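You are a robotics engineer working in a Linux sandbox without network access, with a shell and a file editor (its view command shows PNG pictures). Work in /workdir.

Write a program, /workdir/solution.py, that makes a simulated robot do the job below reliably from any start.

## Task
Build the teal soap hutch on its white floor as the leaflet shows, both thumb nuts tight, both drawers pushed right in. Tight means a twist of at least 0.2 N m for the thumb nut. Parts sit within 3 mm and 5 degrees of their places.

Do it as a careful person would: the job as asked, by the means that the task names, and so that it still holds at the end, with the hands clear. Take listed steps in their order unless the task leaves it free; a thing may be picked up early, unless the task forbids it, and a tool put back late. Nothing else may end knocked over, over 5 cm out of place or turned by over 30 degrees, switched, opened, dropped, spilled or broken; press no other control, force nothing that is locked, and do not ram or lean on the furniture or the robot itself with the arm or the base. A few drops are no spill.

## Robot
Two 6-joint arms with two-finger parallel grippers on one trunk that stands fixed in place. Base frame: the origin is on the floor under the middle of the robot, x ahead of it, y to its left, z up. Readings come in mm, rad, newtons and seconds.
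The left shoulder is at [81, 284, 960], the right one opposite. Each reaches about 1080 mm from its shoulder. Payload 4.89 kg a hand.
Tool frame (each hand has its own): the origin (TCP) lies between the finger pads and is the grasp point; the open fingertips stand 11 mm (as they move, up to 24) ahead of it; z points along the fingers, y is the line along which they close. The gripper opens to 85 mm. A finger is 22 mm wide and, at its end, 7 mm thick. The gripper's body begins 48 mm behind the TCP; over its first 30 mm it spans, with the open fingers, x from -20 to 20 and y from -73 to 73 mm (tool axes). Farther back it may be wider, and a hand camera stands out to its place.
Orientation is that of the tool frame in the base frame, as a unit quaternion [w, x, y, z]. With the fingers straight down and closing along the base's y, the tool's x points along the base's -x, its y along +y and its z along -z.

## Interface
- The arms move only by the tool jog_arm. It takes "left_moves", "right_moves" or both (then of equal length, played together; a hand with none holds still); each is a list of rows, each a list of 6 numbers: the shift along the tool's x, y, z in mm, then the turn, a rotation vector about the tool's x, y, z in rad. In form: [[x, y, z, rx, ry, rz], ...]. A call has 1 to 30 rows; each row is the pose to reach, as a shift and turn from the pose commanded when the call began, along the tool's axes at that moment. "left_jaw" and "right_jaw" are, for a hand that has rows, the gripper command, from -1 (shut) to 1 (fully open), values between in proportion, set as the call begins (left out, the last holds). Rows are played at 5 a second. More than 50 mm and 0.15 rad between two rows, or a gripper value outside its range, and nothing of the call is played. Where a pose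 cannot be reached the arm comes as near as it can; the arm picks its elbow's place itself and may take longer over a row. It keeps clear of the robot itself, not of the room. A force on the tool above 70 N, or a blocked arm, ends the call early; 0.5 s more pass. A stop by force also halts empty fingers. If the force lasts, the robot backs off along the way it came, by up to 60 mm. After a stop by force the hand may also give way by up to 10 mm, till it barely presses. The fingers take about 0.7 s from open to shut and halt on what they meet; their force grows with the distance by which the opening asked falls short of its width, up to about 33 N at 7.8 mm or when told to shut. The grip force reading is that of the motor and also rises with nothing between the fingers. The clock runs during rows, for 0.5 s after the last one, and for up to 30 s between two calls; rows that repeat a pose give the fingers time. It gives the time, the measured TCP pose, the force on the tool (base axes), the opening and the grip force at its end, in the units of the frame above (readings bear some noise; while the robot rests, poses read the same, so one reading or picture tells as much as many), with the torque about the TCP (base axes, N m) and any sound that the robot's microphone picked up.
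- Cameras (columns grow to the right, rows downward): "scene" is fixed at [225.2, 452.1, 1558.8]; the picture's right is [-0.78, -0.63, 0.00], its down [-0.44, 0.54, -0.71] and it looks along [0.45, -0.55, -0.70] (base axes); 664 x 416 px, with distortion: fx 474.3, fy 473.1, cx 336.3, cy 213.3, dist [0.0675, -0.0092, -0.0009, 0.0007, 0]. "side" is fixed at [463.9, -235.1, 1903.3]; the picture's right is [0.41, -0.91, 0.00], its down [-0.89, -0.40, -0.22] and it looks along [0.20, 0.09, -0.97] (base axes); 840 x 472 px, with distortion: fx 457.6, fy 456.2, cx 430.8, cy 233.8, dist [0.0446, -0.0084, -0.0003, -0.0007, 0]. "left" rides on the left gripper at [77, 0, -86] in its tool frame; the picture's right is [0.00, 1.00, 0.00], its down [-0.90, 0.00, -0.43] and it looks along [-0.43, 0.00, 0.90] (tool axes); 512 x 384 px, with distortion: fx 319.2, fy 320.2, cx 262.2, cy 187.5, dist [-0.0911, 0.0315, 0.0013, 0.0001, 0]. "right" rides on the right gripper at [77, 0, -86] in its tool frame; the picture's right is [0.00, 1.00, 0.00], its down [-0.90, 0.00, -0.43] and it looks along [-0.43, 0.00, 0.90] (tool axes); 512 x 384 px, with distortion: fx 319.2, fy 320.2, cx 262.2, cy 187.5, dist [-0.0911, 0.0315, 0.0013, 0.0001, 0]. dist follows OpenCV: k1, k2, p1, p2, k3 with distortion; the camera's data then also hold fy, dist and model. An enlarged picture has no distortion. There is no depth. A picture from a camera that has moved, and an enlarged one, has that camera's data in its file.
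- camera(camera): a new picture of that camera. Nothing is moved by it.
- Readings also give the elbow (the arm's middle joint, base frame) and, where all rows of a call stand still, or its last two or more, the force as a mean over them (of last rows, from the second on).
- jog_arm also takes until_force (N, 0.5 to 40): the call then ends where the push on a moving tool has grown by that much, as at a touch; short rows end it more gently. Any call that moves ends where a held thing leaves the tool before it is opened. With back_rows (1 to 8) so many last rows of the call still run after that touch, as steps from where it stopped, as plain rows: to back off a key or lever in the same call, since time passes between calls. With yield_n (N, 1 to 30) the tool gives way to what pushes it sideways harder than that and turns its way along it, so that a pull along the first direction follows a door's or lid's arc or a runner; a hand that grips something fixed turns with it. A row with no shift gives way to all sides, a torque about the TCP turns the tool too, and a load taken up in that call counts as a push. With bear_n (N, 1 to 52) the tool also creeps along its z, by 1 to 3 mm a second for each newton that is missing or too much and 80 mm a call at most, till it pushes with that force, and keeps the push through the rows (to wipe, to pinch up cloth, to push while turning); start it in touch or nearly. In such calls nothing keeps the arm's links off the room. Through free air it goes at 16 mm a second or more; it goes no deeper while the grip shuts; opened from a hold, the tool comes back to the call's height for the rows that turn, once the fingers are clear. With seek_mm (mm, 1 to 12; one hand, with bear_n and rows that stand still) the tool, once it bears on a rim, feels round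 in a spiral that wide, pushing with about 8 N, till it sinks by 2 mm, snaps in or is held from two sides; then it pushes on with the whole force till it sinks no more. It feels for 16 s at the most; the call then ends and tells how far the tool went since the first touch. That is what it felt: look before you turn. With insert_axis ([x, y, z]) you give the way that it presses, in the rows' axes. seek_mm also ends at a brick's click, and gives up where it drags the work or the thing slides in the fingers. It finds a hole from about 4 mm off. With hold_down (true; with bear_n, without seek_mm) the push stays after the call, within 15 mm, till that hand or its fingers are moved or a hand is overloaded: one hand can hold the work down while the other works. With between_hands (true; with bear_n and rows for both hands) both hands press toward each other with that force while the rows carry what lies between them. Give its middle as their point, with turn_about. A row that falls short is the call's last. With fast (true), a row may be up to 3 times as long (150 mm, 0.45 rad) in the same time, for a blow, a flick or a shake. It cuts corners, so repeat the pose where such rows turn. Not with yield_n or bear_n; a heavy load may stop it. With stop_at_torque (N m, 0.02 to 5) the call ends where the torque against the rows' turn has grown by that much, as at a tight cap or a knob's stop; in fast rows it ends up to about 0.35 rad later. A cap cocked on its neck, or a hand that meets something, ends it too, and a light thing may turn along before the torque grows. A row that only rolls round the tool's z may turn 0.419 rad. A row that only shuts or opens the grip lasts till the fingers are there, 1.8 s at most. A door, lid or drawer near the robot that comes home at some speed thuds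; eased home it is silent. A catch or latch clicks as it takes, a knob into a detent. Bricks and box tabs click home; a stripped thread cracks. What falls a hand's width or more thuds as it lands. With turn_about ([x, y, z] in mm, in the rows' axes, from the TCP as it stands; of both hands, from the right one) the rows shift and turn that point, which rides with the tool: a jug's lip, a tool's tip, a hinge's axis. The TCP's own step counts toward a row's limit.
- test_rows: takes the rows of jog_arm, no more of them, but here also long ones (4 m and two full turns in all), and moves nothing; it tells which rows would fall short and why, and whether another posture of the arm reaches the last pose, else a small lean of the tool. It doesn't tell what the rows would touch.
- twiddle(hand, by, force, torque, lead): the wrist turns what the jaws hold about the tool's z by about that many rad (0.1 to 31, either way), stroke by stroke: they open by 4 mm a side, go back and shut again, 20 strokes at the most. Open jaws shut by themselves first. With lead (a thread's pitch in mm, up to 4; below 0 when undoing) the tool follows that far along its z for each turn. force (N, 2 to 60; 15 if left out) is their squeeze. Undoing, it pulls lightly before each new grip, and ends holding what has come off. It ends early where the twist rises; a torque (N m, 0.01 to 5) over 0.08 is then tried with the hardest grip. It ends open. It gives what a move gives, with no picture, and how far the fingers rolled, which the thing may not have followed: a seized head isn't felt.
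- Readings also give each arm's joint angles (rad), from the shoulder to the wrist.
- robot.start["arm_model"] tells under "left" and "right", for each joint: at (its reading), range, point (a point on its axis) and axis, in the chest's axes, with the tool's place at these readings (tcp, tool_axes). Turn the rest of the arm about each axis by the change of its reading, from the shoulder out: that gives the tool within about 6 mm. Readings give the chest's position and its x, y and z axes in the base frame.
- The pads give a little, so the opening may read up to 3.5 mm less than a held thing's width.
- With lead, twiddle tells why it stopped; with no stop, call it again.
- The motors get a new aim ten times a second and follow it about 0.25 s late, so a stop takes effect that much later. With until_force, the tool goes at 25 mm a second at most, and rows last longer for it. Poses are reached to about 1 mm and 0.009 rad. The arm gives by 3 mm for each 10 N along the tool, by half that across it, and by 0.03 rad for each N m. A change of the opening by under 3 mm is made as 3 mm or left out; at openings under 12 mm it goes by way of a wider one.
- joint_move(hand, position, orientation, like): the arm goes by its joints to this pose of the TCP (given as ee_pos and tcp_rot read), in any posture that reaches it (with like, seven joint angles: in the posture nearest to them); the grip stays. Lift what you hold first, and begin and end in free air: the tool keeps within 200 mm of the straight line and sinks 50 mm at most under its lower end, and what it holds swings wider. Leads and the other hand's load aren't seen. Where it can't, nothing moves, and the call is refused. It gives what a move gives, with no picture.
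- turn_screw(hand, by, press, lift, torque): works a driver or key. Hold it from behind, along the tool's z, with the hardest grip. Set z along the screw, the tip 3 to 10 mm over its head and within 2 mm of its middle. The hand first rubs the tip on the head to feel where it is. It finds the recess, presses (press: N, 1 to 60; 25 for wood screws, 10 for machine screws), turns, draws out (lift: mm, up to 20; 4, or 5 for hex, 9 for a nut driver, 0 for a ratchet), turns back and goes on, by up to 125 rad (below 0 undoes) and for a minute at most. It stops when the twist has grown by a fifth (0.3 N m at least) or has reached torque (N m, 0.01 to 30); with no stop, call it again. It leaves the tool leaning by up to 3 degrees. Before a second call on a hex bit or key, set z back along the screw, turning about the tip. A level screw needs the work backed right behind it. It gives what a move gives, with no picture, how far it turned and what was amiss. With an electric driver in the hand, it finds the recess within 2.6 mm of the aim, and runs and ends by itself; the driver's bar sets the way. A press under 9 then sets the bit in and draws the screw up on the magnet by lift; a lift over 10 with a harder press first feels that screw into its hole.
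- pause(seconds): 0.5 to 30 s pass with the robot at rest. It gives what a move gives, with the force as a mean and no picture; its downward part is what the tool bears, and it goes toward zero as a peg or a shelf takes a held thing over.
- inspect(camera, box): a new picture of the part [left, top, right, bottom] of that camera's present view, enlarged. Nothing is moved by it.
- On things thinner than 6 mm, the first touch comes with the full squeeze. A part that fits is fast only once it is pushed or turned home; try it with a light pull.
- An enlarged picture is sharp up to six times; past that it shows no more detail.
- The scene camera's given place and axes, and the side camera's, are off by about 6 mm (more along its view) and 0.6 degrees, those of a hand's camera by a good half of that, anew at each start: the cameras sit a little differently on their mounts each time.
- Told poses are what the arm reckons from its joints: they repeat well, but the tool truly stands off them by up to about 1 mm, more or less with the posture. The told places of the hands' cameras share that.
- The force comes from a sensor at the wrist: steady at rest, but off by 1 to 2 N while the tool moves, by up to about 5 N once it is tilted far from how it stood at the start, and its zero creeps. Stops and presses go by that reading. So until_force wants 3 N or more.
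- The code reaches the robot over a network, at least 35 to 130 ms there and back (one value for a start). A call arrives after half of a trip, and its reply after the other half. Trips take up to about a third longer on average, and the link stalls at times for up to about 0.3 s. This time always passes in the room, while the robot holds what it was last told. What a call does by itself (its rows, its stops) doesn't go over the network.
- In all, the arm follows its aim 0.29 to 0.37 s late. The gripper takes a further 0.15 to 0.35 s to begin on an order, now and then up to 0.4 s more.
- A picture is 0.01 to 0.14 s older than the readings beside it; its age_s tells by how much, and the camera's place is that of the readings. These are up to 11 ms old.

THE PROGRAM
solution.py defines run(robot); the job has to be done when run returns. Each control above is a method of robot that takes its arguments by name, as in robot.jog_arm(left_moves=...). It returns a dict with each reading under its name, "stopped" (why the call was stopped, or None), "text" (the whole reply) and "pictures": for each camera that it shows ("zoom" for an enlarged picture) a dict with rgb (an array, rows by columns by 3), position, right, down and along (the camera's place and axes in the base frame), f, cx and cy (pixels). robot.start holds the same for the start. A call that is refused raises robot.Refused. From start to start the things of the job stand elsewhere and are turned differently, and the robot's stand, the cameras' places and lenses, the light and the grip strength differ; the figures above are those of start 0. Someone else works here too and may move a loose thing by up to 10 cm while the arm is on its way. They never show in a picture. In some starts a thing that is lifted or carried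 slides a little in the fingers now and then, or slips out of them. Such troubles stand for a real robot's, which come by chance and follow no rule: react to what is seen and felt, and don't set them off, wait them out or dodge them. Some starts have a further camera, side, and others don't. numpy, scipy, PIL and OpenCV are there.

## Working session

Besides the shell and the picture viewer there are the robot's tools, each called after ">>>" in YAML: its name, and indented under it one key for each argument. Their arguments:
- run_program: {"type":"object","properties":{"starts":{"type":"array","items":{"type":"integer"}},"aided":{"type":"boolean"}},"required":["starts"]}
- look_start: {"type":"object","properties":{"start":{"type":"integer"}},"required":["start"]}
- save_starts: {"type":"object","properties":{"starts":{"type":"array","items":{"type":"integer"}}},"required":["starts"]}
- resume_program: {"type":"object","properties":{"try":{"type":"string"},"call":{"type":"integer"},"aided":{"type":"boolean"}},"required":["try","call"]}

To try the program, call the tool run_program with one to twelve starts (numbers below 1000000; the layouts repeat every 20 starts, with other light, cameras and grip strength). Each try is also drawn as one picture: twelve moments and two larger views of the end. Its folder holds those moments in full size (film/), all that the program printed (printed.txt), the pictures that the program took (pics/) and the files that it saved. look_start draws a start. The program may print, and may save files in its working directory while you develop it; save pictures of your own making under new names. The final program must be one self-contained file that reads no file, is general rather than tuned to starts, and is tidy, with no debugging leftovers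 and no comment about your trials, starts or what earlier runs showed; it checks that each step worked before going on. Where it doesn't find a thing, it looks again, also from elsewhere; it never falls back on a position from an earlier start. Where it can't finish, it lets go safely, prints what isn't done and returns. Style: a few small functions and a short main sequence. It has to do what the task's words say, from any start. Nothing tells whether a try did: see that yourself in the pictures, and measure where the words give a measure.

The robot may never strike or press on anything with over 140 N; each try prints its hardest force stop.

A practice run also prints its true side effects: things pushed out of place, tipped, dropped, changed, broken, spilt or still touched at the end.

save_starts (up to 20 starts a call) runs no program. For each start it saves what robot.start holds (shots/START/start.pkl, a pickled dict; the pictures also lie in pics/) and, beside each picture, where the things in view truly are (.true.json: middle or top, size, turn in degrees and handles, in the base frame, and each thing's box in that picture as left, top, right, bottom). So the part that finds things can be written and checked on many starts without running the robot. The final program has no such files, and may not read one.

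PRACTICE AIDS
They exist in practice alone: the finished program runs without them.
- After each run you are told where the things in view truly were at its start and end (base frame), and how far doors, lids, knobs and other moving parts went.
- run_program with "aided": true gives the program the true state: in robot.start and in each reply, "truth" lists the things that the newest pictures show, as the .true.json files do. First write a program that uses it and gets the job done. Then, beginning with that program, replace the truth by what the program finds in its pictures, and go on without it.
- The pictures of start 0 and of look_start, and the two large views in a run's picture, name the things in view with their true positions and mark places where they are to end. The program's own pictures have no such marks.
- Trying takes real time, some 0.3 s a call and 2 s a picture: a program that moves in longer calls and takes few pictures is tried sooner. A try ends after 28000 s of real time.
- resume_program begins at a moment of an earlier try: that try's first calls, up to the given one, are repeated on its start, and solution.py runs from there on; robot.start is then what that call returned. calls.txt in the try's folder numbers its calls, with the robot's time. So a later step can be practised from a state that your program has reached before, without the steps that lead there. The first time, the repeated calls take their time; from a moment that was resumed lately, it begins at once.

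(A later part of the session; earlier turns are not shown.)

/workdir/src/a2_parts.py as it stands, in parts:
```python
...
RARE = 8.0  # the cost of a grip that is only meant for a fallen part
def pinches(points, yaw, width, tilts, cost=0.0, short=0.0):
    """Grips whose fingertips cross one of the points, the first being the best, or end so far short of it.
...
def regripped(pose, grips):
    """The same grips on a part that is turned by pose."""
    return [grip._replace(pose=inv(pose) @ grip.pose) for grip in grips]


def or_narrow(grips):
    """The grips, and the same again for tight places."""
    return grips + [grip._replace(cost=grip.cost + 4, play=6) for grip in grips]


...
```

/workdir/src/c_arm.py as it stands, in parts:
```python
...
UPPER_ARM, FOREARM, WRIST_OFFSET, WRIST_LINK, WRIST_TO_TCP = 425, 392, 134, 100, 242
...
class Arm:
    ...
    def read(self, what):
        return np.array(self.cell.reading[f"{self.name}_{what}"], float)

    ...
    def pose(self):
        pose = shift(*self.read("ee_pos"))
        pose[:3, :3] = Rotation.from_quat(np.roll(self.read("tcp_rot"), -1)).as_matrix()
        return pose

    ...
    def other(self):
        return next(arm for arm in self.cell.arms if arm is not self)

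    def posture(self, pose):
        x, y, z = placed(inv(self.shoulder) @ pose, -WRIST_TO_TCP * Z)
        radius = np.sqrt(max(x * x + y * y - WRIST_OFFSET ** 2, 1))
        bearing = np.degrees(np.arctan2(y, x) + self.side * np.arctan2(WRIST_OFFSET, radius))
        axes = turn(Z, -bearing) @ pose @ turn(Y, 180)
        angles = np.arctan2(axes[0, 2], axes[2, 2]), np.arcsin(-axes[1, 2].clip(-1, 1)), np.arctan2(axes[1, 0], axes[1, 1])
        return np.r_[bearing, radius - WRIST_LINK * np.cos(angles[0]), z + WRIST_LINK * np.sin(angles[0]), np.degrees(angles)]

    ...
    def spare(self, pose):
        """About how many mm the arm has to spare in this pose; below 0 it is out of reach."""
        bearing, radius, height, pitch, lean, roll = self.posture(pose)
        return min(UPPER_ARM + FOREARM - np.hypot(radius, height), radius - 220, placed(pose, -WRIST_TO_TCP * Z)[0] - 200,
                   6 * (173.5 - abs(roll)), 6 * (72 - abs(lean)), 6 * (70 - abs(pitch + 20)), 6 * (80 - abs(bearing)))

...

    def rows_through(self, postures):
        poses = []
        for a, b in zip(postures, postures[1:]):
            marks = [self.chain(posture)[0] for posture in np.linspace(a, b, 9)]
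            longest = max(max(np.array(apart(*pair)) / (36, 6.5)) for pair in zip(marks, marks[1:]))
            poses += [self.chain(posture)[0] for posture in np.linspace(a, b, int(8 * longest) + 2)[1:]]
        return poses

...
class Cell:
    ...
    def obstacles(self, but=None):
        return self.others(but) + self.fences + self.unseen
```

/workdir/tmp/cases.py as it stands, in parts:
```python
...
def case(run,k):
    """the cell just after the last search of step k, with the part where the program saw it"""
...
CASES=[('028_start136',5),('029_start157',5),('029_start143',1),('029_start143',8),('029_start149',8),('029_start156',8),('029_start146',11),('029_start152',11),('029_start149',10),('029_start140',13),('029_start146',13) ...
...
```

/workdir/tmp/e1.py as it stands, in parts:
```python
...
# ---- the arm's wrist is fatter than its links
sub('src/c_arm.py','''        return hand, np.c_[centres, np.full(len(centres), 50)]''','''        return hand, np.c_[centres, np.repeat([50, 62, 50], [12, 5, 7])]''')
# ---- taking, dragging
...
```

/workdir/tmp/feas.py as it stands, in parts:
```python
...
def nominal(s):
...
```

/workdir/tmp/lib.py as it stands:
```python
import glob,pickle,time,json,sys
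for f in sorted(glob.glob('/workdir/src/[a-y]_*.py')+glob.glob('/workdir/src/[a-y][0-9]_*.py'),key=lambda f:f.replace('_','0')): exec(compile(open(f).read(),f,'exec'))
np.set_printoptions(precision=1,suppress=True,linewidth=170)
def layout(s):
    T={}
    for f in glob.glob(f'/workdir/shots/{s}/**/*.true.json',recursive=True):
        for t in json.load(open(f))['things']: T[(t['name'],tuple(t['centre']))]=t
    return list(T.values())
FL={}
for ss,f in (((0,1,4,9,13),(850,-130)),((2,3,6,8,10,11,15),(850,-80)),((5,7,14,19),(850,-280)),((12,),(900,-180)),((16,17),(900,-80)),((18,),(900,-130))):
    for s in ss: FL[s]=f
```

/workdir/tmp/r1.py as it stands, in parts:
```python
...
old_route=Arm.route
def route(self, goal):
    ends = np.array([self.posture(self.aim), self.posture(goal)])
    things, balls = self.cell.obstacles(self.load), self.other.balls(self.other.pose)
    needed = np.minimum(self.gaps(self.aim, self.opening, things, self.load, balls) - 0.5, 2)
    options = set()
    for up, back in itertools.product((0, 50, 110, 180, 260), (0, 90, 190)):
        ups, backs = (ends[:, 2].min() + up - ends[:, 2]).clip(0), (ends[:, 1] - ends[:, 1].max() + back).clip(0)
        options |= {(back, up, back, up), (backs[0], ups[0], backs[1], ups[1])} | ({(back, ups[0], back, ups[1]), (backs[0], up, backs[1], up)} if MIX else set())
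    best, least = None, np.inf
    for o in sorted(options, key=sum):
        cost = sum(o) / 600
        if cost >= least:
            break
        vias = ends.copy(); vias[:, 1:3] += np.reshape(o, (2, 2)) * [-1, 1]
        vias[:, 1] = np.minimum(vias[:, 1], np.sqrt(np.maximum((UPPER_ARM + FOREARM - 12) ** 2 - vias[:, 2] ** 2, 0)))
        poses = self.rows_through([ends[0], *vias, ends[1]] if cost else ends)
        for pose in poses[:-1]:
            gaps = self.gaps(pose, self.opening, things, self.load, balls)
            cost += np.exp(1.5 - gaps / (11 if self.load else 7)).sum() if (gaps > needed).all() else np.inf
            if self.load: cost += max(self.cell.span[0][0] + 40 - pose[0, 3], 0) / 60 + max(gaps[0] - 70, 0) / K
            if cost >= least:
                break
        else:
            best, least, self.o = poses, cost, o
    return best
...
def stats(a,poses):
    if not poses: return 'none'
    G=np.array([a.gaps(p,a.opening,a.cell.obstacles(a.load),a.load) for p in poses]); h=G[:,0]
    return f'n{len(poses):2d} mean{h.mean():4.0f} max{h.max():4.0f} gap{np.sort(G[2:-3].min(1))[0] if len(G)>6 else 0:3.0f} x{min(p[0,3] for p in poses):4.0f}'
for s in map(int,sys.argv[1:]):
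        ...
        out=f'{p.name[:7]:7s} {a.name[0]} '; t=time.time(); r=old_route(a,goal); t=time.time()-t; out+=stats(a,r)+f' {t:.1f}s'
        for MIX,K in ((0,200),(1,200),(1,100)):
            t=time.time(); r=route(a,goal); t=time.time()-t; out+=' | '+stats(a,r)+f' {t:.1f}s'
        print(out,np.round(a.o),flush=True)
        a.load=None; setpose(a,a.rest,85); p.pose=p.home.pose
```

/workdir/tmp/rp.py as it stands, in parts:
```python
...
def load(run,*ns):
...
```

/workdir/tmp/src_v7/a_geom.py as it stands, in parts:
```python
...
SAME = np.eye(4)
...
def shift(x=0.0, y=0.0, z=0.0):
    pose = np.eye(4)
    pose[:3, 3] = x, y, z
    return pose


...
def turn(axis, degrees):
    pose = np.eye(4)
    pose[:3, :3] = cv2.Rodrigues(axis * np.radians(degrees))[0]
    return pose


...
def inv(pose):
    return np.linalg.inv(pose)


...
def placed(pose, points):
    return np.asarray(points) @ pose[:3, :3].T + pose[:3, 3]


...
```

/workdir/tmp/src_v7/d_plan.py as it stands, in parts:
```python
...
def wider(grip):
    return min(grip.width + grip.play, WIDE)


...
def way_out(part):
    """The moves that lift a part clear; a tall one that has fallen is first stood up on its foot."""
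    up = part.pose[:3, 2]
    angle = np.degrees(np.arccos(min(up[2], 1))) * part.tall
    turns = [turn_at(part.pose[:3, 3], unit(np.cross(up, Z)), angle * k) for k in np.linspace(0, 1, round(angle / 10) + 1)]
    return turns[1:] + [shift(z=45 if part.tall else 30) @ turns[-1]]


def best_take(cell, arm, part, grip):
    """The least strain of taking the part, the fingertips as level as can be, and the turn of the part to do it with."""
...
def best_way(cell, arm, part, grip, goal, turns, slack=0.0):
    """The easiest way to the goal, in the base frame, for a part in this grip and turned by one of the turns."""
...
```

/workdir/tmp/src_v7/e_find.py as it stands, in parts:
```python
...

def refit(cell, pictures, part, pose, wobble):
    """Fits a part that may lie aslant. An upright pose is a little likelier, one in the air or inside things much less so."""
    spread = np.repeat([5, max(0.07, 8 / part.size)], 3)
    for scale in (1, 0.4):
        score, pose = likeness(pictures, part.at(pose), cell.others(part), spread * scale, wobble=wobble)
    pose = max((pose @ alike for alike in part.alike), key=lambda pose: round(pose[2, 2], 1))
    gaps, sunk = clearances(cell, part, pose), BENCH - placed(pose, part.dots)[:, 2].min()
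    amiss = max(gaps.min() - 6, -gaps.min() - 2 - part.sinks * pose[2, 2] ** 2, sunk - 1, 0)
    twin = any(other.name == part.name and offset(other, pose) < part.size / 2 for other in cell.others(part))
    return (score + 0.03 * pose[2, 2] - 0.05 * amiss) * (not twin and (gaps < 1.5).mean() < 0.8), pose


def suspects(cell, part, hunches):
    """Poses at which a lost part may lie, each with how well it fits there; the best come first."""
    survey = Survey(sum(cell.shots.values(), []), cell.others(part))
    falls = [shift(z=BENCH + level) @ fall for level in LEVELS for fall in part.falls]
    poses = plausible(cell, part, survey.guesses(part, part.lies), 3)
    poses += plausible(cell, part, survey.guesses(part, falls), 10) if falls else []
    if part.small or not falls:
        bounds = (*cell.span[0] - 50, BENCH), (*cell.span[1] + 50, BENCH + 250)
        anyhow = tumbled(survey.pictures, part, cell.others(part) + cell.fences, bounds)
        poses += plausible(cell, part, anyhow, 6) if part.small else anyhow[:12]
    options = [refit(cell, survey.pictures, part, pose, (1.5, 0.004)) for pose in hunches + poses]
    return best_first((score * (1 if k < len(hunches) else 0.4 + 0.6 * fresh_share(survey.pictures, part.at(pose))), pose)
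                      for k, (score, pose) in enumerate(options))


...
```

```bash
cd /workdir; cd tmp; python - <<'E'
from feas import *
for s in range(20):
    c,parts=nominal(s); print(s,np.round(c.span[0]),np.round(c.span[1]), [ (p.name[:5],*np.round(p.pose[:2,3]).astype(int).tolist()) for p in parts[7:] if p.name!='rod'])
E
```

```text
0 [ 611. -725.] [1020.  306.] [('shelf', 920, -451), ('roof', 669, -140), ('thumb', 684, 69), ('thumb', 703, 151), ('drawe', 720, -386), ('drawe', 730, -616)]
1 [ 600. -750.] [999. 306.] [('shelf', 910, -439), ('roof', 670, -142), ('thumb', 640, 78), ('thumb', 696, 147), ('drawe', 710, -388), ('drawe', 705, -638)]
2 [ 593. -613.] [999. 356.] [('shelf', 908, -386), ('roof', 685, -83), ('thumb', 634, 114), ('thumb', 709, 238), ('drawe', 720, -328), ('drawe', 693, -504)]
3 [ 589. -587.] [999. 356.] [('shelf', 902, -423), ('roof', 682, -87), ('thumb', 646, 101), ('thumb', 696, 205), ('drawe', 720, -325), ('drawe', 695, -492)]
4 [ 597. -687.] [999. 306.] [('shelf', 904, -456), ('roof', 674, -123), ('thumb', 631, 82), ('thumb', 699, 187), ('drawe', 732, -388), ('drawe', 710, -577)]
5 [ 598. -860.] [999. 156.] [('shelf', 905, -605), ('roof', 696, -259), ('thumb', 632, -55), ('thumb', 696, -11), ('drawe', 707, -548), ('drawe', 716, -748)]
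6 [ 603. -615.] [999. 356.] [('shelf', 891, -376), ('roof', 707, -94), ('thumb', 631, 70), ('thumb', 638, 121), ('drawe', 720, -325), ('drawe', 702, -518)]
7 [ 610. -869.] [999. 156.] [('shelf', 911, -619), ('roof', 679, -239), ('thumb', 646, -47), ('thumb', 710, 11), ('drawe', 719, -542), ('drawe', 724, -773)]
8 [ 598. -601.] [999. 356.] [('shelf', 916, -433), ('roof', 685, -73), ('thumb', 633, 143), ('thumb', 703, 216), ('drawe', 721, -320), ('drawe', 709, -498)]
9 [ 614. -704.] [1002.  306.] [('shelf', 918, -485), ('roof', 696, -134), ('thumb', 646, 52), ('thumb', 694, 135), ('drawe', 728, -368), ('drawe', 723, -591)]
10 [ 596. -611.] [999. 356.] [('shelf', 902, -386), ('roof', 664, -81), ('thumb', 645, 128), ('thumb', 708, 219), ('drawe', 719, -324), ('drawe', 707, -506)]
11 [ 580. -626.] [999. 356.] [('shelf', 908, -396), ('roof', 657, -85), ('thumb', 645, 156), ('thumb', 609, 223), ('drawe', 727, -327), ('drawe', 689, -543)]
12 [ 648. -690.] [1049.  256.] [('shelf', 949, -495), ('roof', 759, -180), ('thumb', 679, -73), ('thumb', 756, 114), ('drawe', 759, -416), ('drawe', 757, -606)]
13 [ 597. -717.] [999. 306.] [('shelf', 903, -455), ('roof', 660, -133), ('thumb', 641, 96), ('thumb', 699, 136), ('drawe', 706, -414), ('drawe', 707, -607)]
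14 [ 603. -824.] [999. 156.] [('shelf', 911, -592), ('roof', 702, -262), ('thumb', 631, -71), ('thumb', 716, 65), ('drawe', 731, -525), ('drawe', 715, -729)]
15 [ 594. -657.] [1031.  356.] [('shelf', 933, -451), ('roof', 668, -95), ('thumb', 622, 96), ('thumb', 684, 129), ('drawe', 720, -325), ('drawe', 722, -551)]
16 [ 644. -654.] [1081.  356.] [('shelf', 1002, -438), ('roof', 731, -72), ('thumb', 672, 120), ('thumb', 753, 241), ('drawe', 811, -334), ('drawe', 771, -544)]
17 [ 651. -650.] [1049.  356.] [('shelf', 969, -429), ('roof', 706, -70), ('thumb', 706, 144), ('thumb', 740, 270), ('drawe', 776, -309), ('drawe', 769, -538)]
18 [ 645. -674.] [1056.  306.] [('shelf', 975, -457), ('roof', 728, -143), ('thumb', 738, 50), ('thumb', 751, 131), ('drawe', 766, -384), ('drawe', 768, -566)]
19 [ 587. -839.] [999. 156.] [('shelf', 905, -605), ('roof', 677, -294), ('thumb', 627, -101), ('thumb', 615, -39), ('drawe', 716, -525), ('drawe', 713, -742)]
```

View /workdir/start0/pics/000_side.png

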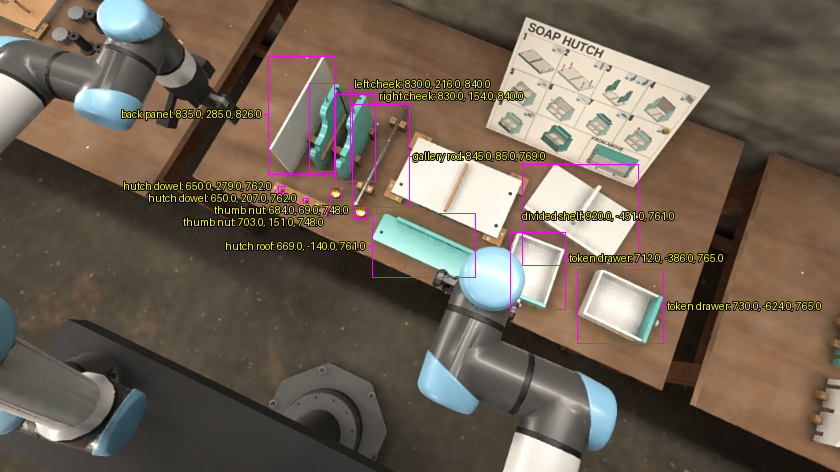

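```bash
cd /workdir; python - <<'E'
s=open('tmp/r1.py').read()
s=s.replace("cost += np.exp(1.5 - gaps / (11 if self.load else 7)).sum()","cost += np.exp(E0 - gaps / (11 if self.load else 7)).sum()")
s=s.replace("max(self.cell.span[0][0] + 40 - pose[0, 3], 0) / 60","max(self.cell.span[0][0] + 50 - placed(pose @ inv(self.grip), self.load.corners.mean(0))[0], 0) / 25")
s=s.replace("for MIX,K in ((0,200),(1,200),(1,100)):","for MIX,K,E0 in ((0,200,3),(1,200,3),(1,200,2.5)):")
s=s.replace("x{min(p[0,3] for p in poses):4.0f}","x{min(placed(p@inv(a.grip),a.load.corners.mean(0))[0] for p in poses):4.0f}")
open('tmp/r1.py','w').write(s)
E
cd tmp; (OMP_NUM_THREADS=1 python r1.py 0 7 > f1.txt 2>&1 & OMP_NUM_THREADS=1 python r1.py 2 > f2.txt 2>&1; wait); cat f1.txt f2.txt
```

```text
layout 0
dowel   r n22 mean 134 max 162 gap 66 x 650 0.1s | n17 mean  82 max  85 gap 32 x 650 0.5s | n17 mean  82 max  85 gap 32 x 650 0.7s | n17 mean  82 max  85 gap 32 x 650 0.6s [ 0. 50.  0. 33.]
dowel   r n23 mean 135 max 162 gap 65 x 650 0.2s | n18 mean  82 max  85 gap 30 x 650 0.5s | n18 mean  82 max  85 gap 30 x 650 0.7s | n18 mean  82 max  85 gap 30 x 650 0.6s [ 0. 50.  0. 33.]
dowel   r n22 mean 173 max 232 gap 43 x 650 0.2s | n16 mean  82 max 102 gap 49 x 578 0.5s | n16 mean  83 max 102 gap 49 x 578 0.7s | n16 mean  83 max 102 gap 49 x 578 0.7s [86. 50. 90. 50.]
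dowel   l n22 mean 175 max 232 gap 39 x 650 0.2s | n16 mean 120 max 145 gap 31 x 650 0.5s | n16 mean 120 max 145 gap 31 x 650 0.8s | n13 mean  85 max 102 gap 21 x 650 0.7s [ 0. 50. 90. 50.]
right c r n17 mean 105 max 124 gap 68 x 830 0.1s | n16 mean  98 max 107 gap 68 x 830 0.6s | n16 mean  98 max 107 gap 68 x 830 0.8s | n16 mean  98 max 107 gap 68 x 830 0.8s [ 0. 50.  0. 33.]
left ch l n11 mean 104 max 124 gap103 x 830 0.1s | n10 mean  94 max 100 gap 98 x 830 0.4s | n10 mean  94 max 100 gap 98 x 830 0.6s | n10 mean  94 max 100 gap 98 x 830 0.6s [ 0. 50.  0. 24.]
back pa r n40 mean 252 max 309 gap 57 x 803 0.3s | n40 mean 212 max 336 gap 35 x 692 0.8s | n40 mean 212 max 336 gap 35 x 692 1.5s | n40 mean 212 max 336 gap 35 x 692 1.6s [190 180 190 180]
shelf   r n29 mean 252 max 335 gap 30 x 663 0.3s | n23 mean 221 max 290 gap 31 x 663 0.6s | n23 mean 221 max 290 gap 31 x 663 1.0s | n23 mean 221 max 290 gap 31 x 663 1.0s [ 90. 260.   0. 163.]
rod     r n59 mean 275 max 330 gap 33 x 680 0.5s | n55 mean 230 max 307 gap 33 x 744 1.1s | n52 mean 159 max 228 gap 19 x 680 1.7s | n52 mean 159 max 228 gap 19 x 680 1.8s [ 90. 180.  90.  51.]
roof    r n20 mean 238 max 316 gap 56 x 669 0.2s | n13 mean 189 max 242 gap 54 x 669 0.6s | n13 mean 189 max 242 gap 54 x 669 0.9s | n13 mean 189 max 242 gap 54 x 669 0.9s [  0. 180.  90.   0.]
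thumb n r n28 mean 247 max 311 gap 81 x 684 0.2s | n23 mean 190 max 242 gap 60 x 684 0.7s | n23 mean 190 max 242 gap 60 x 684 1.1s | n21 mean 167 max 242 gap 37 x 684 1.1s [  0. 110.  90.   0.]
thumb n l n18 mean 217 max 302 gap 91 x 703 0.1s | n12 mean 170 max 242 gap 58 x 703 0.6s | n12 mean 170 max 242 gap 58 x 703 0.9s | n12 mean 170 max 242 gap 58 x 703 0.9s [ 0. 50. 90.  0.]
drawer  r n22 mean 171 max 229 gap 31 x 657 0.4s | n15 mean  80 max  99 gap 80 x 575 0.7s | n15 mean  73 max  80 gap 80 x 575 1.2s | n21 mean 166 max 210 gap 32 x 657 1.1s [  0. 180.   0. 161.]
drawer  r n29 mean 183 max 229 gap 31 x 657 0.5s | n21 mean  83 max  99 gap 27 x 569 1.0s | n21 mean  75 max  80 gap 27 x 569 1.4s | n21 mean  75 max  80 gap 27 x 569 1.2s [90. 50. 90. 31.]
layout 7
dowel   r n23 mean 135 max 162 gap 64 x 650 0.1s | n18 mean  80 max  85 gap 48 x 641 0.4s | n18 mean  88 max 102 gap 53 x 641 0.6s | n18 mean  80 max  85 gap 48 x 641 0.6s [10. 50. 90. 33.]
dowel   r n23 mean 135 max 162 gap 63 x 650 0.1s | n18 mean  82 max  85 gap 28 x 650 0.4s | n18 mean  82 max  85 gap 28 x 650 0.6s | n18 mean  82 max  85 gap 28 x 650 0.6s [ 0. 50.  0. 33.]
dowel   r n24 mean 179 max 232 gap 36 x 650 0.2s | n20 mean 128 max 154 gap 49 x 628 0.5s | n20 mean 128 max 154 gap 49 x 628 0.7s | n17 mean  87 max 102 gap 23 x 628 0.6s [25. 50. 90. 50.]
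dowel   r n21 mean 172 max 232 gap 39 x 650 0.2s | n16 mean 124 max 147 gap 25 x 650 0.4s | n16 mean 124 max 147 gap 25 x 650 0.6s | n16 mean 124 max 147 gap 25 x 650 0.5s [  0. 110.   0.  95.]
right c r n17 mean 106 max 124 gap101 x 830 0.1s | n16 mean  96 max 102 gap 99 x 830 0.4s | n16 mean  96 max 102 gap 99 x 830 0.6s | n16 mean  96 max 102 gap 99 x 830 0.6s [ 0. 50.  0. 28.]
left ch r n11 mean 104 max 124 gap103 x 830 0.0s | n10 mean  96 max 104 gap100 x 830 0.3s | n10 mean  96 max 104 gap100 x 830 0.5s | n10 mean  96 max 104 gap100 x 830 0.5s [ 0. 50.  0. 30.]
back pa r n59 mean 244 max 302 gap140 x 835 0.3s | n55 mean 194 max 323 gap 32 x 760 1.4s | n59 mean 191 max 328 gap 49 x 676 2.2s | n59 mean 140 max 268 gap 32 x 676 2.2s [190  50 190  50]
shelf   r n29 mean 253 max 338 gap 81 x 663 0.2s | n23 mean 219 max 290 gap 49 x 663 0.5s | n23 mean 219 max 290 gap 49 x 663 0.8s | n23 mean 219 max 290 gap 49 x 663 0.8s [ 90. 260.   0. 158.]
rod     r n27 mean 236 max 329 gap 39 x 685 0.3s | n27 mean 187 max 229 gap 26 x 663 0.7s | n25 mean 191 max 229 gap 38 x 685 1.1s | n25 mean 191 max 229 gap 38 x 685 1.1s [ 90. 180.  90.  61.]
roof    r n42 mean 244 max 308 gap 42 x 679 0.3s | n40 mean 161 max 242 gap 33 x 651 0.9s | n40 mean 161 max 242 gap 33 x 651 1.3s | n40 mean 161 max 242 gap 33 x 651 1.3s [ 29. 110. 190.   0.]
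thumb n r n23 mean 222 max 296 gap 65 x 646 0.1s | n17 mean 169 max 242 gap 41 x 646 0.4s | n17 mean 169 max 242 gap 41 x 646 0.7s | n17 mean 169 max 242 gap 41 x 646 0.7s [ 0. 50. 90.  0.]
thumb n r n20 mean 213 max 303 gap 76 x 710 0.1s | n17 mean 156 max 242 gap 37 x 710 0.6s | n17 mean 178 max 292 gap 54 x 710 0.8s | n17 mean 178 max 292 gap 54 x 710 0.9s [ 0. 50. 90. 50.]
drawer  r n22 mean 171 max 229 gap 31 x 657 0.3s | n14 mean  72 max  80 gap 45 x 584 0.6s | n14 mean  72 max  80 gap 45 x 584 0.9s | n21 mean 166 max 210 gap 30 x 657 1.0s [  0. 180.   0. 161.]
drawer  r n27 mean 180 max 229 gap 31 x 657 0.4s | n21 mean  83 max  99 gap 46 x 567 0.9s | n21 mean  75 max  80 gap 46 x 567 1.4s | n23 mean 131 max 159 gap 26 x 648 1.1s [ 90. 110.   0. 110.]
layout 2
dowel   r n22 mean 134 max 162 gap 66 x 650 0.1s | n18 mean  88 max 102 gap 33 x 650 0.5s | n18 mean  88 max 102 gap 33 x 650 0.7s | n18 mean  84 max  92 gap 33 x 650 0.7s [ 0. 50.  0. 40.]
dowel   r n24 mean 135 max 162 gap 64 x 650 0.1s | n20 mean  88 max 102 gap 31 x 650 0.5s | n20 mean  88 max 102 gap 31 x 650 0.8s | n20 mean  88 max 102 gap 31 x 650 0.7s [ 0 50  0 50]
dowel   l n29 mean 183 max 232 gap 41 x 650 0.3s | n24 mean  76 max 102 gap 45 x 650 0.6s | n25 mean  83 max 102 gap 46 x 650 1.1s | n25 mean  83 max 102 gap 46 x 650 1.1s [  0.  50. 190.  50.]
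dowel   l n21 mean 176 max 232 gap 39 x 650 0.2s | n16 mean 120 max 145 gap 32 x 650 0.5s | n16 mean 120 max 145 gap 32 x 650 0.9s | n13 mean  85 max 102 gap 23 x 650 0.8s [ 0. 50. 90. 50.]
right c r n18 mean 104 max 124 gap 66 x 830 0.1s | n17 mean  98 max 109 gap 65 x 830 0.6s | n17 mean  98 max 109 gap 65 x 830 0.8s | n17 mean  98 max 109 gap 65 x 830 0.9s [ 0. 50.  0. 35.]
left ch l n11 mean 104 max 124 gap103 x 830 0.1s | n10 mean  94 max 100 gap 99 x 830 0.4s | n10 mean  94 max 100 gap 99 x 830 0.6s | n10 mean  94 max 100 gap 99 x 830 0.6s [ 0. 50.  0. 25.]
back pa l n23 mean 219 max 298 gap 52 x 835 0.2s | n23 mean 219 max 298 gap 52 x 835 0.8s | n23 mean 219 max 298 gap 52 x 835 1.3s | n23 mean 219 max 298 gap 52 x 835 1.3s [  0 110   0 110]
shelf   r n44 mean 259 max 314 gap 34 x 663 0.3s | n41 mean 240 max 282 gap 34 x 663 0.8s | n41 mean 240 max 282 gap 34 x 663 1.2s | n41 mean 240 max 282 gap 34 x 663 1.4s [  0. 260.   0. 150.]
rod     l n31 mean 269 max 325 gap 52 x 690 0.4s | n27 mean 233 max 317 gap 31 x 690 0.9s | n27 mean 233 max 317 gap 31 x 690 1.4s | n27 mean 233 max 317 gap 31 x 690 1.4s [ 90 180  90 180]
roof    r n17 mean 221 max 312 gap108 x 596 0.3s | n15 mean 183 max 292 gap 38 x 596 0.6s | n15 mean 183 max 292 gap 38 x 596 0.9s | n14 mean 179 max 242 gap 49 x 596 1.0s [ 90. 110.  90.   0.]
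thumb n r n22 mean 224 max 306 gap 77 x 634 0.1s | n16 mean 168 max 242 gap 54 x 634 0.6s | n16 mean 168 max 242 gap 54 x 634 0.9s | n16 mean 168 max 242 gap 54 x 634 0.8s [ 0. 50. 90.  0.]
thumb n l n14 mean 184 max 284 gap 50 x 709 0.1s | n13 mean 170 max 242 gap 59 x 709 0.6s | n13 mean 170 max 242 gap 59 x 709 1.0s | n13 mean 170 max 242 gap 59 x 709 1.0s [ 0. 50. 90.  0.]
drawer  r n22 mean 171 max 229 gap 31 x 657 0.4s | n15 mean  80 max  99 gap 41 x 578 0.8s | n15 mean  73 max  80 gap 41 x 578 1.1s | n15 mean  73 max  80 gap 41 x 578 1.1s [90. 50. 90. 31.]
drawer  r n25 mean 177 max 229 gap 31 x 657 0.4s | n17 mean  73 max  80 gap 56 x 571 0.7s | n17 mean  73 max  80 gap 56 x 571 1.0s | n17 mean  73 max  80 gap 56 x 571 1.0s [78. 50. 90. 31.]
```

```bash
cd /workdir; python - <<'E'
p='src/c_arm.py'; s=open(p).read()
old=s[s.index('    def route(self, goal):'):s.index('    def rows_through')]
new='''    def bypasses(self, goal):
        """Postures that lead to the goal, higher up or nearer to the robot than the straight way, each list with its cost."""
        ends, options = np.array([self.posture(self.aim), self.posture(goal)]), []
        for up, back, level in itertools.product((0, 50, 110, 180, 260), (0, 90, 190), (False, True)):
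            vias = ends + [0, -back, up, 0, 0, 0]
            if level:
                vias[:, 1:3] = np.c_[np.minimum(ends[:, 1], vias[:, 1].max()), np.maximum(ends[:, 2], vias[:, 2].min())]
            cost = np.abs(vias - ends).sum() / 600
            vias[:, 1] = np.minimum(vias[:, 1], np.sqrt(np.maximum((UPPER_ARM + FOREARM - 12) ** 2 - vias[:, 2] ** 2, 0)))
            options.append((cost, [ends[0], *vias, ends[1]] if cost else ends))
        return sorted(options, key=lambda option: option[0])[1:]

    def risk(self, pose, gaps):
        """What it costs to pass a pose with these gaps. A load is carried well clear of things, but low and over the bench."""
        if not self.load:
            return np.exp(1.5 - gaps / 7).sum()
        inside = placed(pose @ inv(self.grip), self.load.corners.mean(0))[0] - self.cell.span[0][0]
        return np.exp(2.7 - gaps / 11).sum() + max(gaps[0] - 70, 0) / 200 + np.exp(1.3 - inside / 15)

    def route(self, goal):
        """Rows that lead to the goal, over and in front of what is in the way, or None."""
        things, balls = self.cell.obstacles(self.load), self.other.balls(self.other.pose)
        needed = np.minimum(self.gaps(self.aim, self.opening, things, self.load, balls) - 0.5, 2)
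        best, least = None, np.inf
        for cost, postures in self.bypasses(goal):
            poses = self.rows_through(postures) if cost < least else []
            for pose in poses[:-1]:
                gaps = self.gaps(pose, self.opening, things, self.load, balls)
                cost += self.risk(pose, gaps) if (gaps > needed).all() else np.inf
                if cost >= least:
                    break
            if cost < least:
                best, least = poses, cost
        return best

'''
s=s.replace(old,new); open(p,'w').write(s)
s=open('tmp/r1.py').read()
s=s.replace("for MIX,K,E0 in ((0,200,3),(1,200,3),(1,200,2.5)):","for MIX,K,E0 in ():").replace("np.round(a.o),","")
open('tmp/r2.py','w').write(s)
E
cd tmp; (OMP_NUM_THREADS=1 python r2.py 0 7 > f1.txt 2>&1 & OMP_NUM_THREADS=1 python r2.py 2 16 > f2.txt 2>&1; wait); paste f1.txt f2.txt
```

```text
layout 0	layout 2
dowel   r n17 mean  82 max  85 gap 32 x 650 0.3s	dowel   r n18 mean  88 max 102 gap 33 x 650 0.4s
dowel   r n18 mean  82 max  85 gap 30 x 650 0.4s	dowel   r n20 mean  88 max 102 gap 31 x 650 0.4s
dowel   r n21 mean 175 max 232 gap 44 x 650 0.4s	dowel   l n24 mean  76 max 102 gap 45 x 650 0.5s
dowel   l n16 mean 120 max 145 gap 31 x 650 0.4s	dowel   l n16 mean 120 max 145 gap 32 x 650 0.4s
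right c r n16 mean  98 max 107 gap 68 x 830 0.4s	right c r n17 mean  98 max 109 gap 65 x 830 0.4s
left ch l n10 mean  94 max 100 gap 98 x 830 0.3s	left ch l n10 mean  94 max 100 gap 99 x 830 0.3s
back pa r n40 mean 212 max 336 gap 35 x 692 0.6s	back pa l n23 mean 219 max 298 gap 52 x 835 0.5s
shelf   r n23 mean 221 max 290 gap 31 x 663 0.4s	shelf   r n41 mean 240 max 282 gap 34 x 663 0.6s
rod     r n55 mean 230 max 307 gap 33 x 744 0.8s	rod     l n27 mean 233 max 317 gap 31 x 690 0.6s
roof    r n13 mean 189 max 242 gap 54 x 669 0.5s	roof    r n15 mean 183 max 292 gap 38 x 596 0.5s
thumb n r n21 mean 167 max 242 gap 37 x 684 0.5s	thumb n r n16 mean 168 max 242 gap 54 x 634 0.4s
thumb n l n12 mean 170 max 242 gap 58 x 703 0.4s	thumb n l n13 mean 170 max 242 gap 59 x 709 0.5s
drawer  r n21 mean 166 max 210 gap 32 x 657 0.5s	drawer  r n21 mean 166 max 210 gap 31 x 657 0.6s
drawer  r n25 mean 173 max 210 gap 34 x 655 0.7s	drawer  r n24 mean 171 max 210 gap 35 x 657 0.6s
layout 7	layout 16
dowel   r n18 mean  80 max  85 gap 48 x 641 0.4s	dowel   r n18 mean  86 max 100 gap 34 x 700 0.4s
dowel   r n18 mean  82 max  85 gap 28 x 650 0.4s	dowel   r n43 mean 119 max 145 gap 46 x 700 0.6s
dowel   r n17 mean  83 max  94 gap 21 x 628 0.4s	dowel   l n28 mean 111 max 162 gap 57 x 653 0.5s
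dowel   r n16 mean 124 max 147 gap 25 x 650 0.3s	dowel   l n16 mean 120 max 145 gap 32 x 700 0.4s
right c r n16 mean  96 max 102 gap 99 x 830 0.4s	right c r n17 mean  97 max 108 gap 65 x 880 0.4s
left ch r n10 mean  96 max 104 gap100 x 830 0.3s	left ch l n10 mean  94 max 100 gap 98 x 880 0.3s
back pa r n55 mean 194 max 323 gap 32 x 760 1.3s	back pa l n23 mean 218 max 292 gap 54 x 885 0.7s
shelf   r n23 mean 219 max 290 gap 49 x 663 0.5s	shelf   r n25 mean 226 max 290 gap 81 x 713 0.5s
rod     r n27 mean 187 max 229 gap 26 x 663 0.7s	rod     l n25 mean 204 max 235 gap 27 x 740 0.7s
roof    r n40 mean 161 max 242 gap 33 x 651 0.7s	roof    r n15 mean 183 max 292 gap 66 x 641 0.5s
thumb n r n17 mean 169 max 242 gap 41 x 646 0.5s	thumb n r n19 mean 151 max 242 gap 45 x 672 0.4s
thumb n r n17 mean 156 max 242 gap 37 x 710 0.6s	thumb n l n14 mean 164 max 242 gap 57 x 753 0.4s
drawer  r n21 mean 166 max 210 gap 30 x 657 0.6s	drawer  r n26 mean 218 max 290 gap 33 x 707 0.6s
drawer  r n26 mean 174 max 210 gap 31 x 657 0.7s	drawer  r n45 mean 189 max 210 gap 35 x 688 1.0s
```

```bash
cd /workdir; python - <<'E'
p='src/e_find.py'; s=open(p).read()
old=s[s.index('def refit('):s.index('def suspects')]
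print(old)
E
cd tmp; python cases.py
```

```text
def refit(cell, pictures, part, pose, wobble):
    """Fits a part that may lie aslant. An upright pose is a little likelier, one in the air or inside things much less so."""
    spread = np.repeat([5, max(0.07, 8 / part.size)], 3)
    for scale in (1, 0.4):
        score, pose = likeness(pictures, part.at(pose), cell.others(part), spread * scale, wobble=wobble)
    pose = max((pose @ alike for alike in part.alike), key=lambda pose: round(pose[2, 2], 1))
    gaps, sunk = clearances(cell, part, pose), BENCH - placed(pose, part.dots)[:, 2].min()
    amiss = max(gaps.min() - 6, -gaps.min() - 2 - part.sinks * pose[2, 2] ** 2, sunk - 1, 0)
    twin = any(other.name == part.name and offset(other, pose) < part.size / 2 for other in cell.others(part))
    return (score + 0.03 * pose[2, 2] - 0.05 * amiss) * (not twin and (gaps < 1.5).mean() < 0.8), pose



028_start136 5 104 left cheek [891. 174. 790.] [[0.99, 0.17, 0.0], [-0.02, 0.12, -0.99], [-0.17, 0.98, 0.12]] -2.1
029_start157 5 173 left cheek [917. 136. 780.] [[0.99, 0.1, 0.0], [0.02, -0.26, 0.97], [0.1, -0.96, -0.26]] -1.7
029_start143 1 75 dowel [ 756. -255.  744.] [[0.13, -0.99, 0.0], [0.01, 0.0, -1.0], [0.99, 0.13, 0.01]] 0.1
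029_start143 8 329 rod [761. -12. 756.] [[-1.0, 0.0, 0.01], [-0.0, -1.0, -0.01], [0.01, -0.01, 1.0]] -2.2
029_start149 8 305 rod [774.  45. 750.] [[-0.12, 0.99, 0.01], [-0.99, -0.12, 0.01], [0.01, -0.01, 1.0]] 0.3
029_start156 8 528 rod [747. -51. 759.] [[1.0, -0.02, -0.02], [0.02, 1.0, 0.0], [0.02, -0.0, 1.0]] -3.2
029_start146 11 440 thumb nut [942. 176. 753.] [[-0.17, 0.99, 0.0], [-0.08, -0.01, -1.0], [-0.98, -0.17, 0.08]] -0.9
029_start152 11 535 thumb nut [840.  64. 754.] [[0.56, 0.83, -0.0], [-0.02, 0.02, -1.0], [-0.83, 0.56, 0.03]] 0.7
029_start149 10 356 thumb nut [606.  50. 748.] [[1.0, -0.02, -0.01], [-0.02, -1.0, 0.0], [-0.01, 0.0, -1.0]] -0.9
029_start140 13 805 drawer [ 620. -173.  761.] [[0.99, 0.12, -0.01], [0.12, -0.99, -0.01], [-0.01, 0.01, -1.0]] -3.4
029_start146 13 523 drawer [ 697. -475.  762.] [[0.21, -0.98, -0.01], [-0.98, -0.21, -0.0], [-0.0, 0.01, -1.0]] -1.8
029_start141 7 282 shelf [ 764. -536.  767.] [[0.26, -0.97, 0.0], [-0.94, -0.25, 0.23], [-0.22, -0.06, -0.97]] -0.4
```

View /workdir/tmp/m1.png

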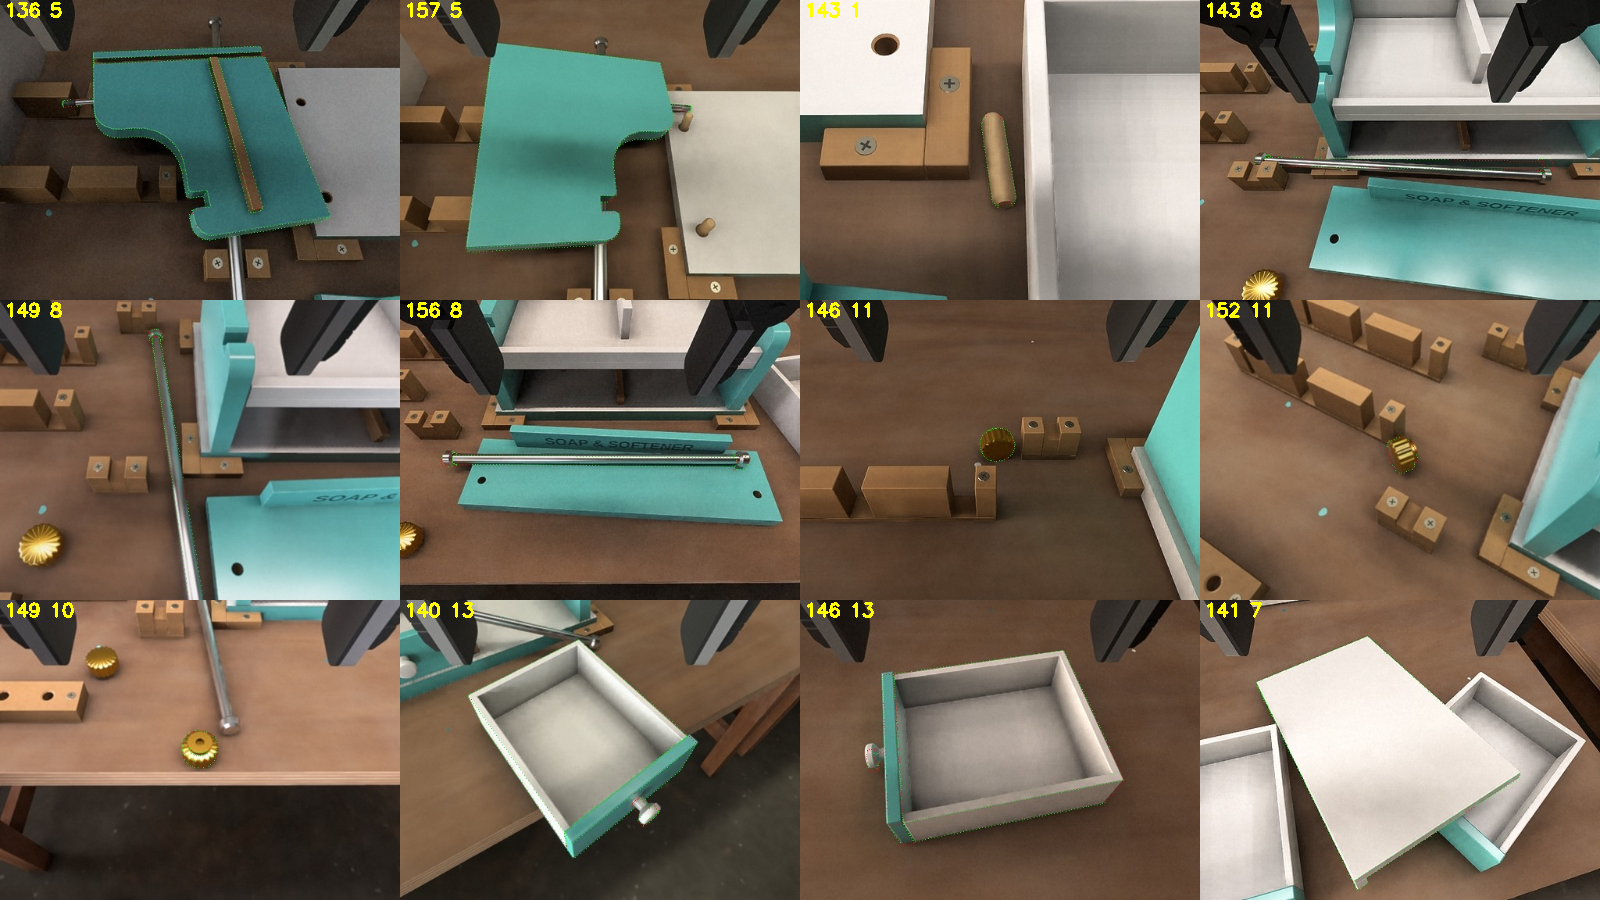

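```bash
cd /workdir; cat > tmp/w1.py <<'E'
from cases import *
def why2(c,part,grips):
    for g in grips:
        for arm in c.arms:
            pose=part.pose@g.pose
            if pose[2,2]>=0: continue
            near=[pose,pose@shift(z=-30),pose@shift(z=-70)]; lifted=[m@pose for m in way_out(part)]
            sp=[round(arm.spare(p)) for p in near+lifted]
            if min(sp[:3])<-30: continue
            G=np.array([arm.gaps(p,wider(g),c.obstacles()) for p in near]); k=G.min(0).argmin(); names=['bench']+[t.name for t in c.obstacles()]
            G2=np.array([arm.gaps(p,wider(g),c.obstacles(part)) for p in lifted]); k2=G2.min(0).argmin(); names2=['bench']+[t.name for t in c.obstacles(part)]
            w=best_way(c,arm,part,g,part.home,[SAME])
            print(g.width,g.point,np.round(g.pose[:3,2],2),arm.name,'spare',min(sp[:3]),min(sp[3:]),'gap',round(G.min(),1),names[k],round(G2.min(),1),names2[k2],'take',round(best_take(c,arm,part,g)[0],1),'way',round(w.cost,1),np.round(arm.posture(pose)[3:]),np.round(arm.posture(lifted[-1])[3:]))
if __name__=='__main__':
  for run,k in CASES[:2]:
    c,parts,part,n=case(run,k); print(run)
    why2(c,part,[g for t in (30,45,60) for g in pinches([(35,0,167)],90,5.7,(t,-t),RARE,10.2)])
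E
cd tmp; python w1.py
```

```text
028_start136
5.7 [ 35.   0. 167.] [ 0.   0.5 -0.9] left spare 111 -140 gap -11.5 back panel -13.4 back panel take inf way inf [  4. -53.  85.] [ 16.  26. 123.]
5.7 [ 35.   0. 167.] [ 0.   0.5 -0.9] left spare 111 -140 gap -11.5 back panel -13.4 back panel take inf way inf [  4. -53. -95.] [ 16.  26. -57.]
5.7 [ 35.   0. 167.] [ 0.   0.7 -0.7] left spare 103 -175 gap -31.4 back panel -2.6 back panel take inf way inf [ -0. -38.  91.] [ 28.  37. 132.]
5.7 [ 35.   0. 167.] [ 0.   0.7 -0.7] left spare 103 -175 gap -31.4 back panel 8.8 back panel take inf way inf [ -0. -38. -89.] [ 28.  37. -48.]
5.7 [ 35.   0. 167.] [ 0.   0.9 -0.5] left spare 84 -212 gap -12.5 back panel 14.6 back panel take inf way inf [ -2. -23.  95.] [ 44.  46. 144.]
5.7 [ 35.   0. 167.] [ 0.   0.9 -0.5] left spare 84 -212 gap -12.5 back panel 11.3 back panel take inf way inf [ -2. -23. -85.] [ 44.  46. -36.]
029_start157
```

```bash
cd /workdir; cat > tmp/w2.py <<'E'
from cases import *
def best_gaps(c,part,grips,top=4):
    out=[]
    for g in grips:
        for arm in c.arms:
            for al in part.alike:
                pose=part.pose@al@g.skew@g.pose
                if pose[2,2]>=0 or abs(pose[2,1])>0.25: continue
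                near=[pose,pose@shift(z=-30),pose@shift(z=-70)]; sp=min(arm.spare(p) for p in near)
                if sp<2: continue
                G=np.min([arm.gaps(p,wider(g),c.obstacles()) for p in near],0); k=G.argmin()
                out.append((round(G[k],1),(['bench']+[t.name for t in c.obstacles()])[k],g.width,g.play,g.point.tolist(),round(np.degrees(np.arccos(-pose[2,2]))),arm.name,round(sp)))
    for o in sorted(out,reverse=True)[:top]: print('   ',o)
for run,k in CASES[2:9]:
    c,parts,part,n=case(run,k); print(run,k,part.name)
    best_gaps(c,part,part.grips,2); print('  new')
    if part.name=='rod': best_gaps(c,part,or_narrow([g for y in (0,30,-30,60,-60,90,-90,120,-120) for z in (-5.3,-3) for g in pinches([(0,y,z)],90,9.5,range(-40,41,20))]),6)
    if part.name=='thumb nut':
        edgeways=shift(z=13.5) @ turn(Y, 90) @ shift(z=-10)
        best_gaps(c,part,or_narrow(regripped(edgeways,pinches([(-1.6,0,z) for z in (6,12)],90,16.8,range(-40,41,20)))),3)
E
cd tmp; python w2.py
```

```text
029_start143 1 dowel
    (np.float64(-1.6), 'drawer', 8, 22.0, [0.0, 0.0, -8.0], 30, 'right', 68)
    (np.float64(-1.6), 'drawer', 8, 22.0, [0.0, 0.0, -8.0], 30, 'right', 68)
  new
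029_start143 8 rod
    (np.float64(-6.3), 'floor', 9.5, 14, [0.0, 30.0, -9.0], 30, 'right', 160)
    (np.float64(-6.3), 'floor', 9.5, 14, [0.0, 30.0, -9.0], 30, 'right', 160)
  new
    (np.float64(-0.6), 'left cheek', 9.5, 14, [0.0, 90.0, -3.0], 20, 'left', 178)
    (np.float64(-0.6), 'left cheek', 9.5, 14, [0.0, 90.0, -3.0], 20, 'left', 178)
    (np.float64(-0.6), 'left cheek', 9.5, 14, [0.0, -90.0, -3.0], 20, 'left', 178)
    (np.float64(-0.6), 'left cheek', 9.5, 14, [0.0, -90.0, -3.0], 20, 'left', 178)
    (np.float64(-0.7), 'left cheek', 9.5, 6, [0.0, 90.0, -3.0], 20, 'left', 178)
    (np.float64(-0.7), 'left cheek', 9.5, 6, [0.0, 90.0, -3.0], 20, 'left', 178)
029_start149 8 rod
    (np.float64(-3.4), 'shelf', 9.5, 14, [0.0, 30.0, -9.0], 1, 'right', 91)
    (np.float64(-3.4), 'shelf', 9.5, 14, [0.0, 30.0, -9.0], 1, 'right', 65)
  new
    (np.float64(1.0), 'roof', 9.5, 6, [0.0, 90.0, -3.0], 1, 'right', 143)
    (np.float64(1.0), 'roof', 9.5, 6, [0.0, 90.0, -3.0], 1, 'right', 73)
    (np.float64(1.0), 'roof', 9.5, 6, [0.0, 90.0, -3.0], 1, 'left', 178)
    (np.float64(1.0), 'roof', 9.5, 6, [0.0, 90.0, -3.0], 1, 'left', 131)
    (np.float64(1.0), 'roof', 9.5, 6, [0.0, -90.0, -3.0], 1, 'right', 143)
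    (np.float64(1.0), 'roof', 9.5, 6, [0.0, -90.0, -3.0], 1, 'right', 73)
029_start156 8 rod
    (np.float64(-3.2), 'roof', 9.5, 14, [0.0, 30.0, -5.3], 20, 'right', 90)
    (np.float64(-3.2), 'roof', 9.5, 14, [0.0, 30.0, -5.3], 20, 'right', 90)
  new
    (np.float64(1.3), 'roof', 9.5, 14, [0.0, 120.0, -3.0], 40, 'right', 164)
    (np.float64(1.3), 'roof', 9.5, 14, [0.0, 120.0, -3.0], 40, 'left', 192)
    (np.float64(1.3), 'roof', 9.5, 14, [0.0, 120.0, -3.0], 40, 'left', 192)
    (np.float64(1.3), 'roof', 9.5, 14, [0.0, 120.0, -3.0], 40, 'left', 26)
    (np.float64(1.3), 'roof', 9.5, 14, [0.0, -120.0, -3.0], 40, 'right', 164)
    (np.float64(1.3), 'roof', 9.5, 14, [0.0, -120.0, -3.0], 40, 'left', 192)
029_start146 11 thumb nut
    (np.float64(-6.9), 'comb', 27, 6, [0.0, 0.0, 2.5], 40, 'left', 142)
    (np.float64(-6.9), 'comb', 27, 6, [0.0, 0.0, 2.5], 40, 'left', 142)
  new
    (np.float64(7.1), 'thumb nut', 16.8, 14, [-1.6, 0.0, 12.0], 16, 'left', 12)
    (np.float64(7.1), 'thumb nut', 16.8, 14, [-1.6, 0.0, 12.0], 16, 'left', 12)
    (np.float64(7.1), 'thumb nut', 16.8, 14, [-1.6, 0.0, 12.0], 11, 'left', 2)
029_start152 11 thumb nut
    (np.float64(-4.9), 'comb', 27, 6, [0.0, 0.0, 4.0], 48, 'right', 62)
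    (np.float64(-4.9), 'comb', 27, 6, [0.0, 0.0, 4.0], 48, 'left', 60)
  new
    (np.float64(7.1), 'thumb nut', 16.8, 14, [-1.6, 0.0, 12.0], 25, 'left', 17)
    (np.float64(7.1), 'thumb nut', 16.8, 14, [-1.6, 0.0, 12.0], 25, 'left', 17)
    (np.float64(7.1), 'thumb nut', 16.8, 14, [-1.6, 0.0, 12.0], 20, 'right', 80)
029_start149 10 thumb nut
    (np.float64(2.8), 'bench', 27, 14, [0.0, 0.0, 2.5], 44, 'right', 175)
    (np.float64(2.8), 'bench', 27, 14, [0.0, 0.0, 2.5], 44, 'right', 175)
  new
```

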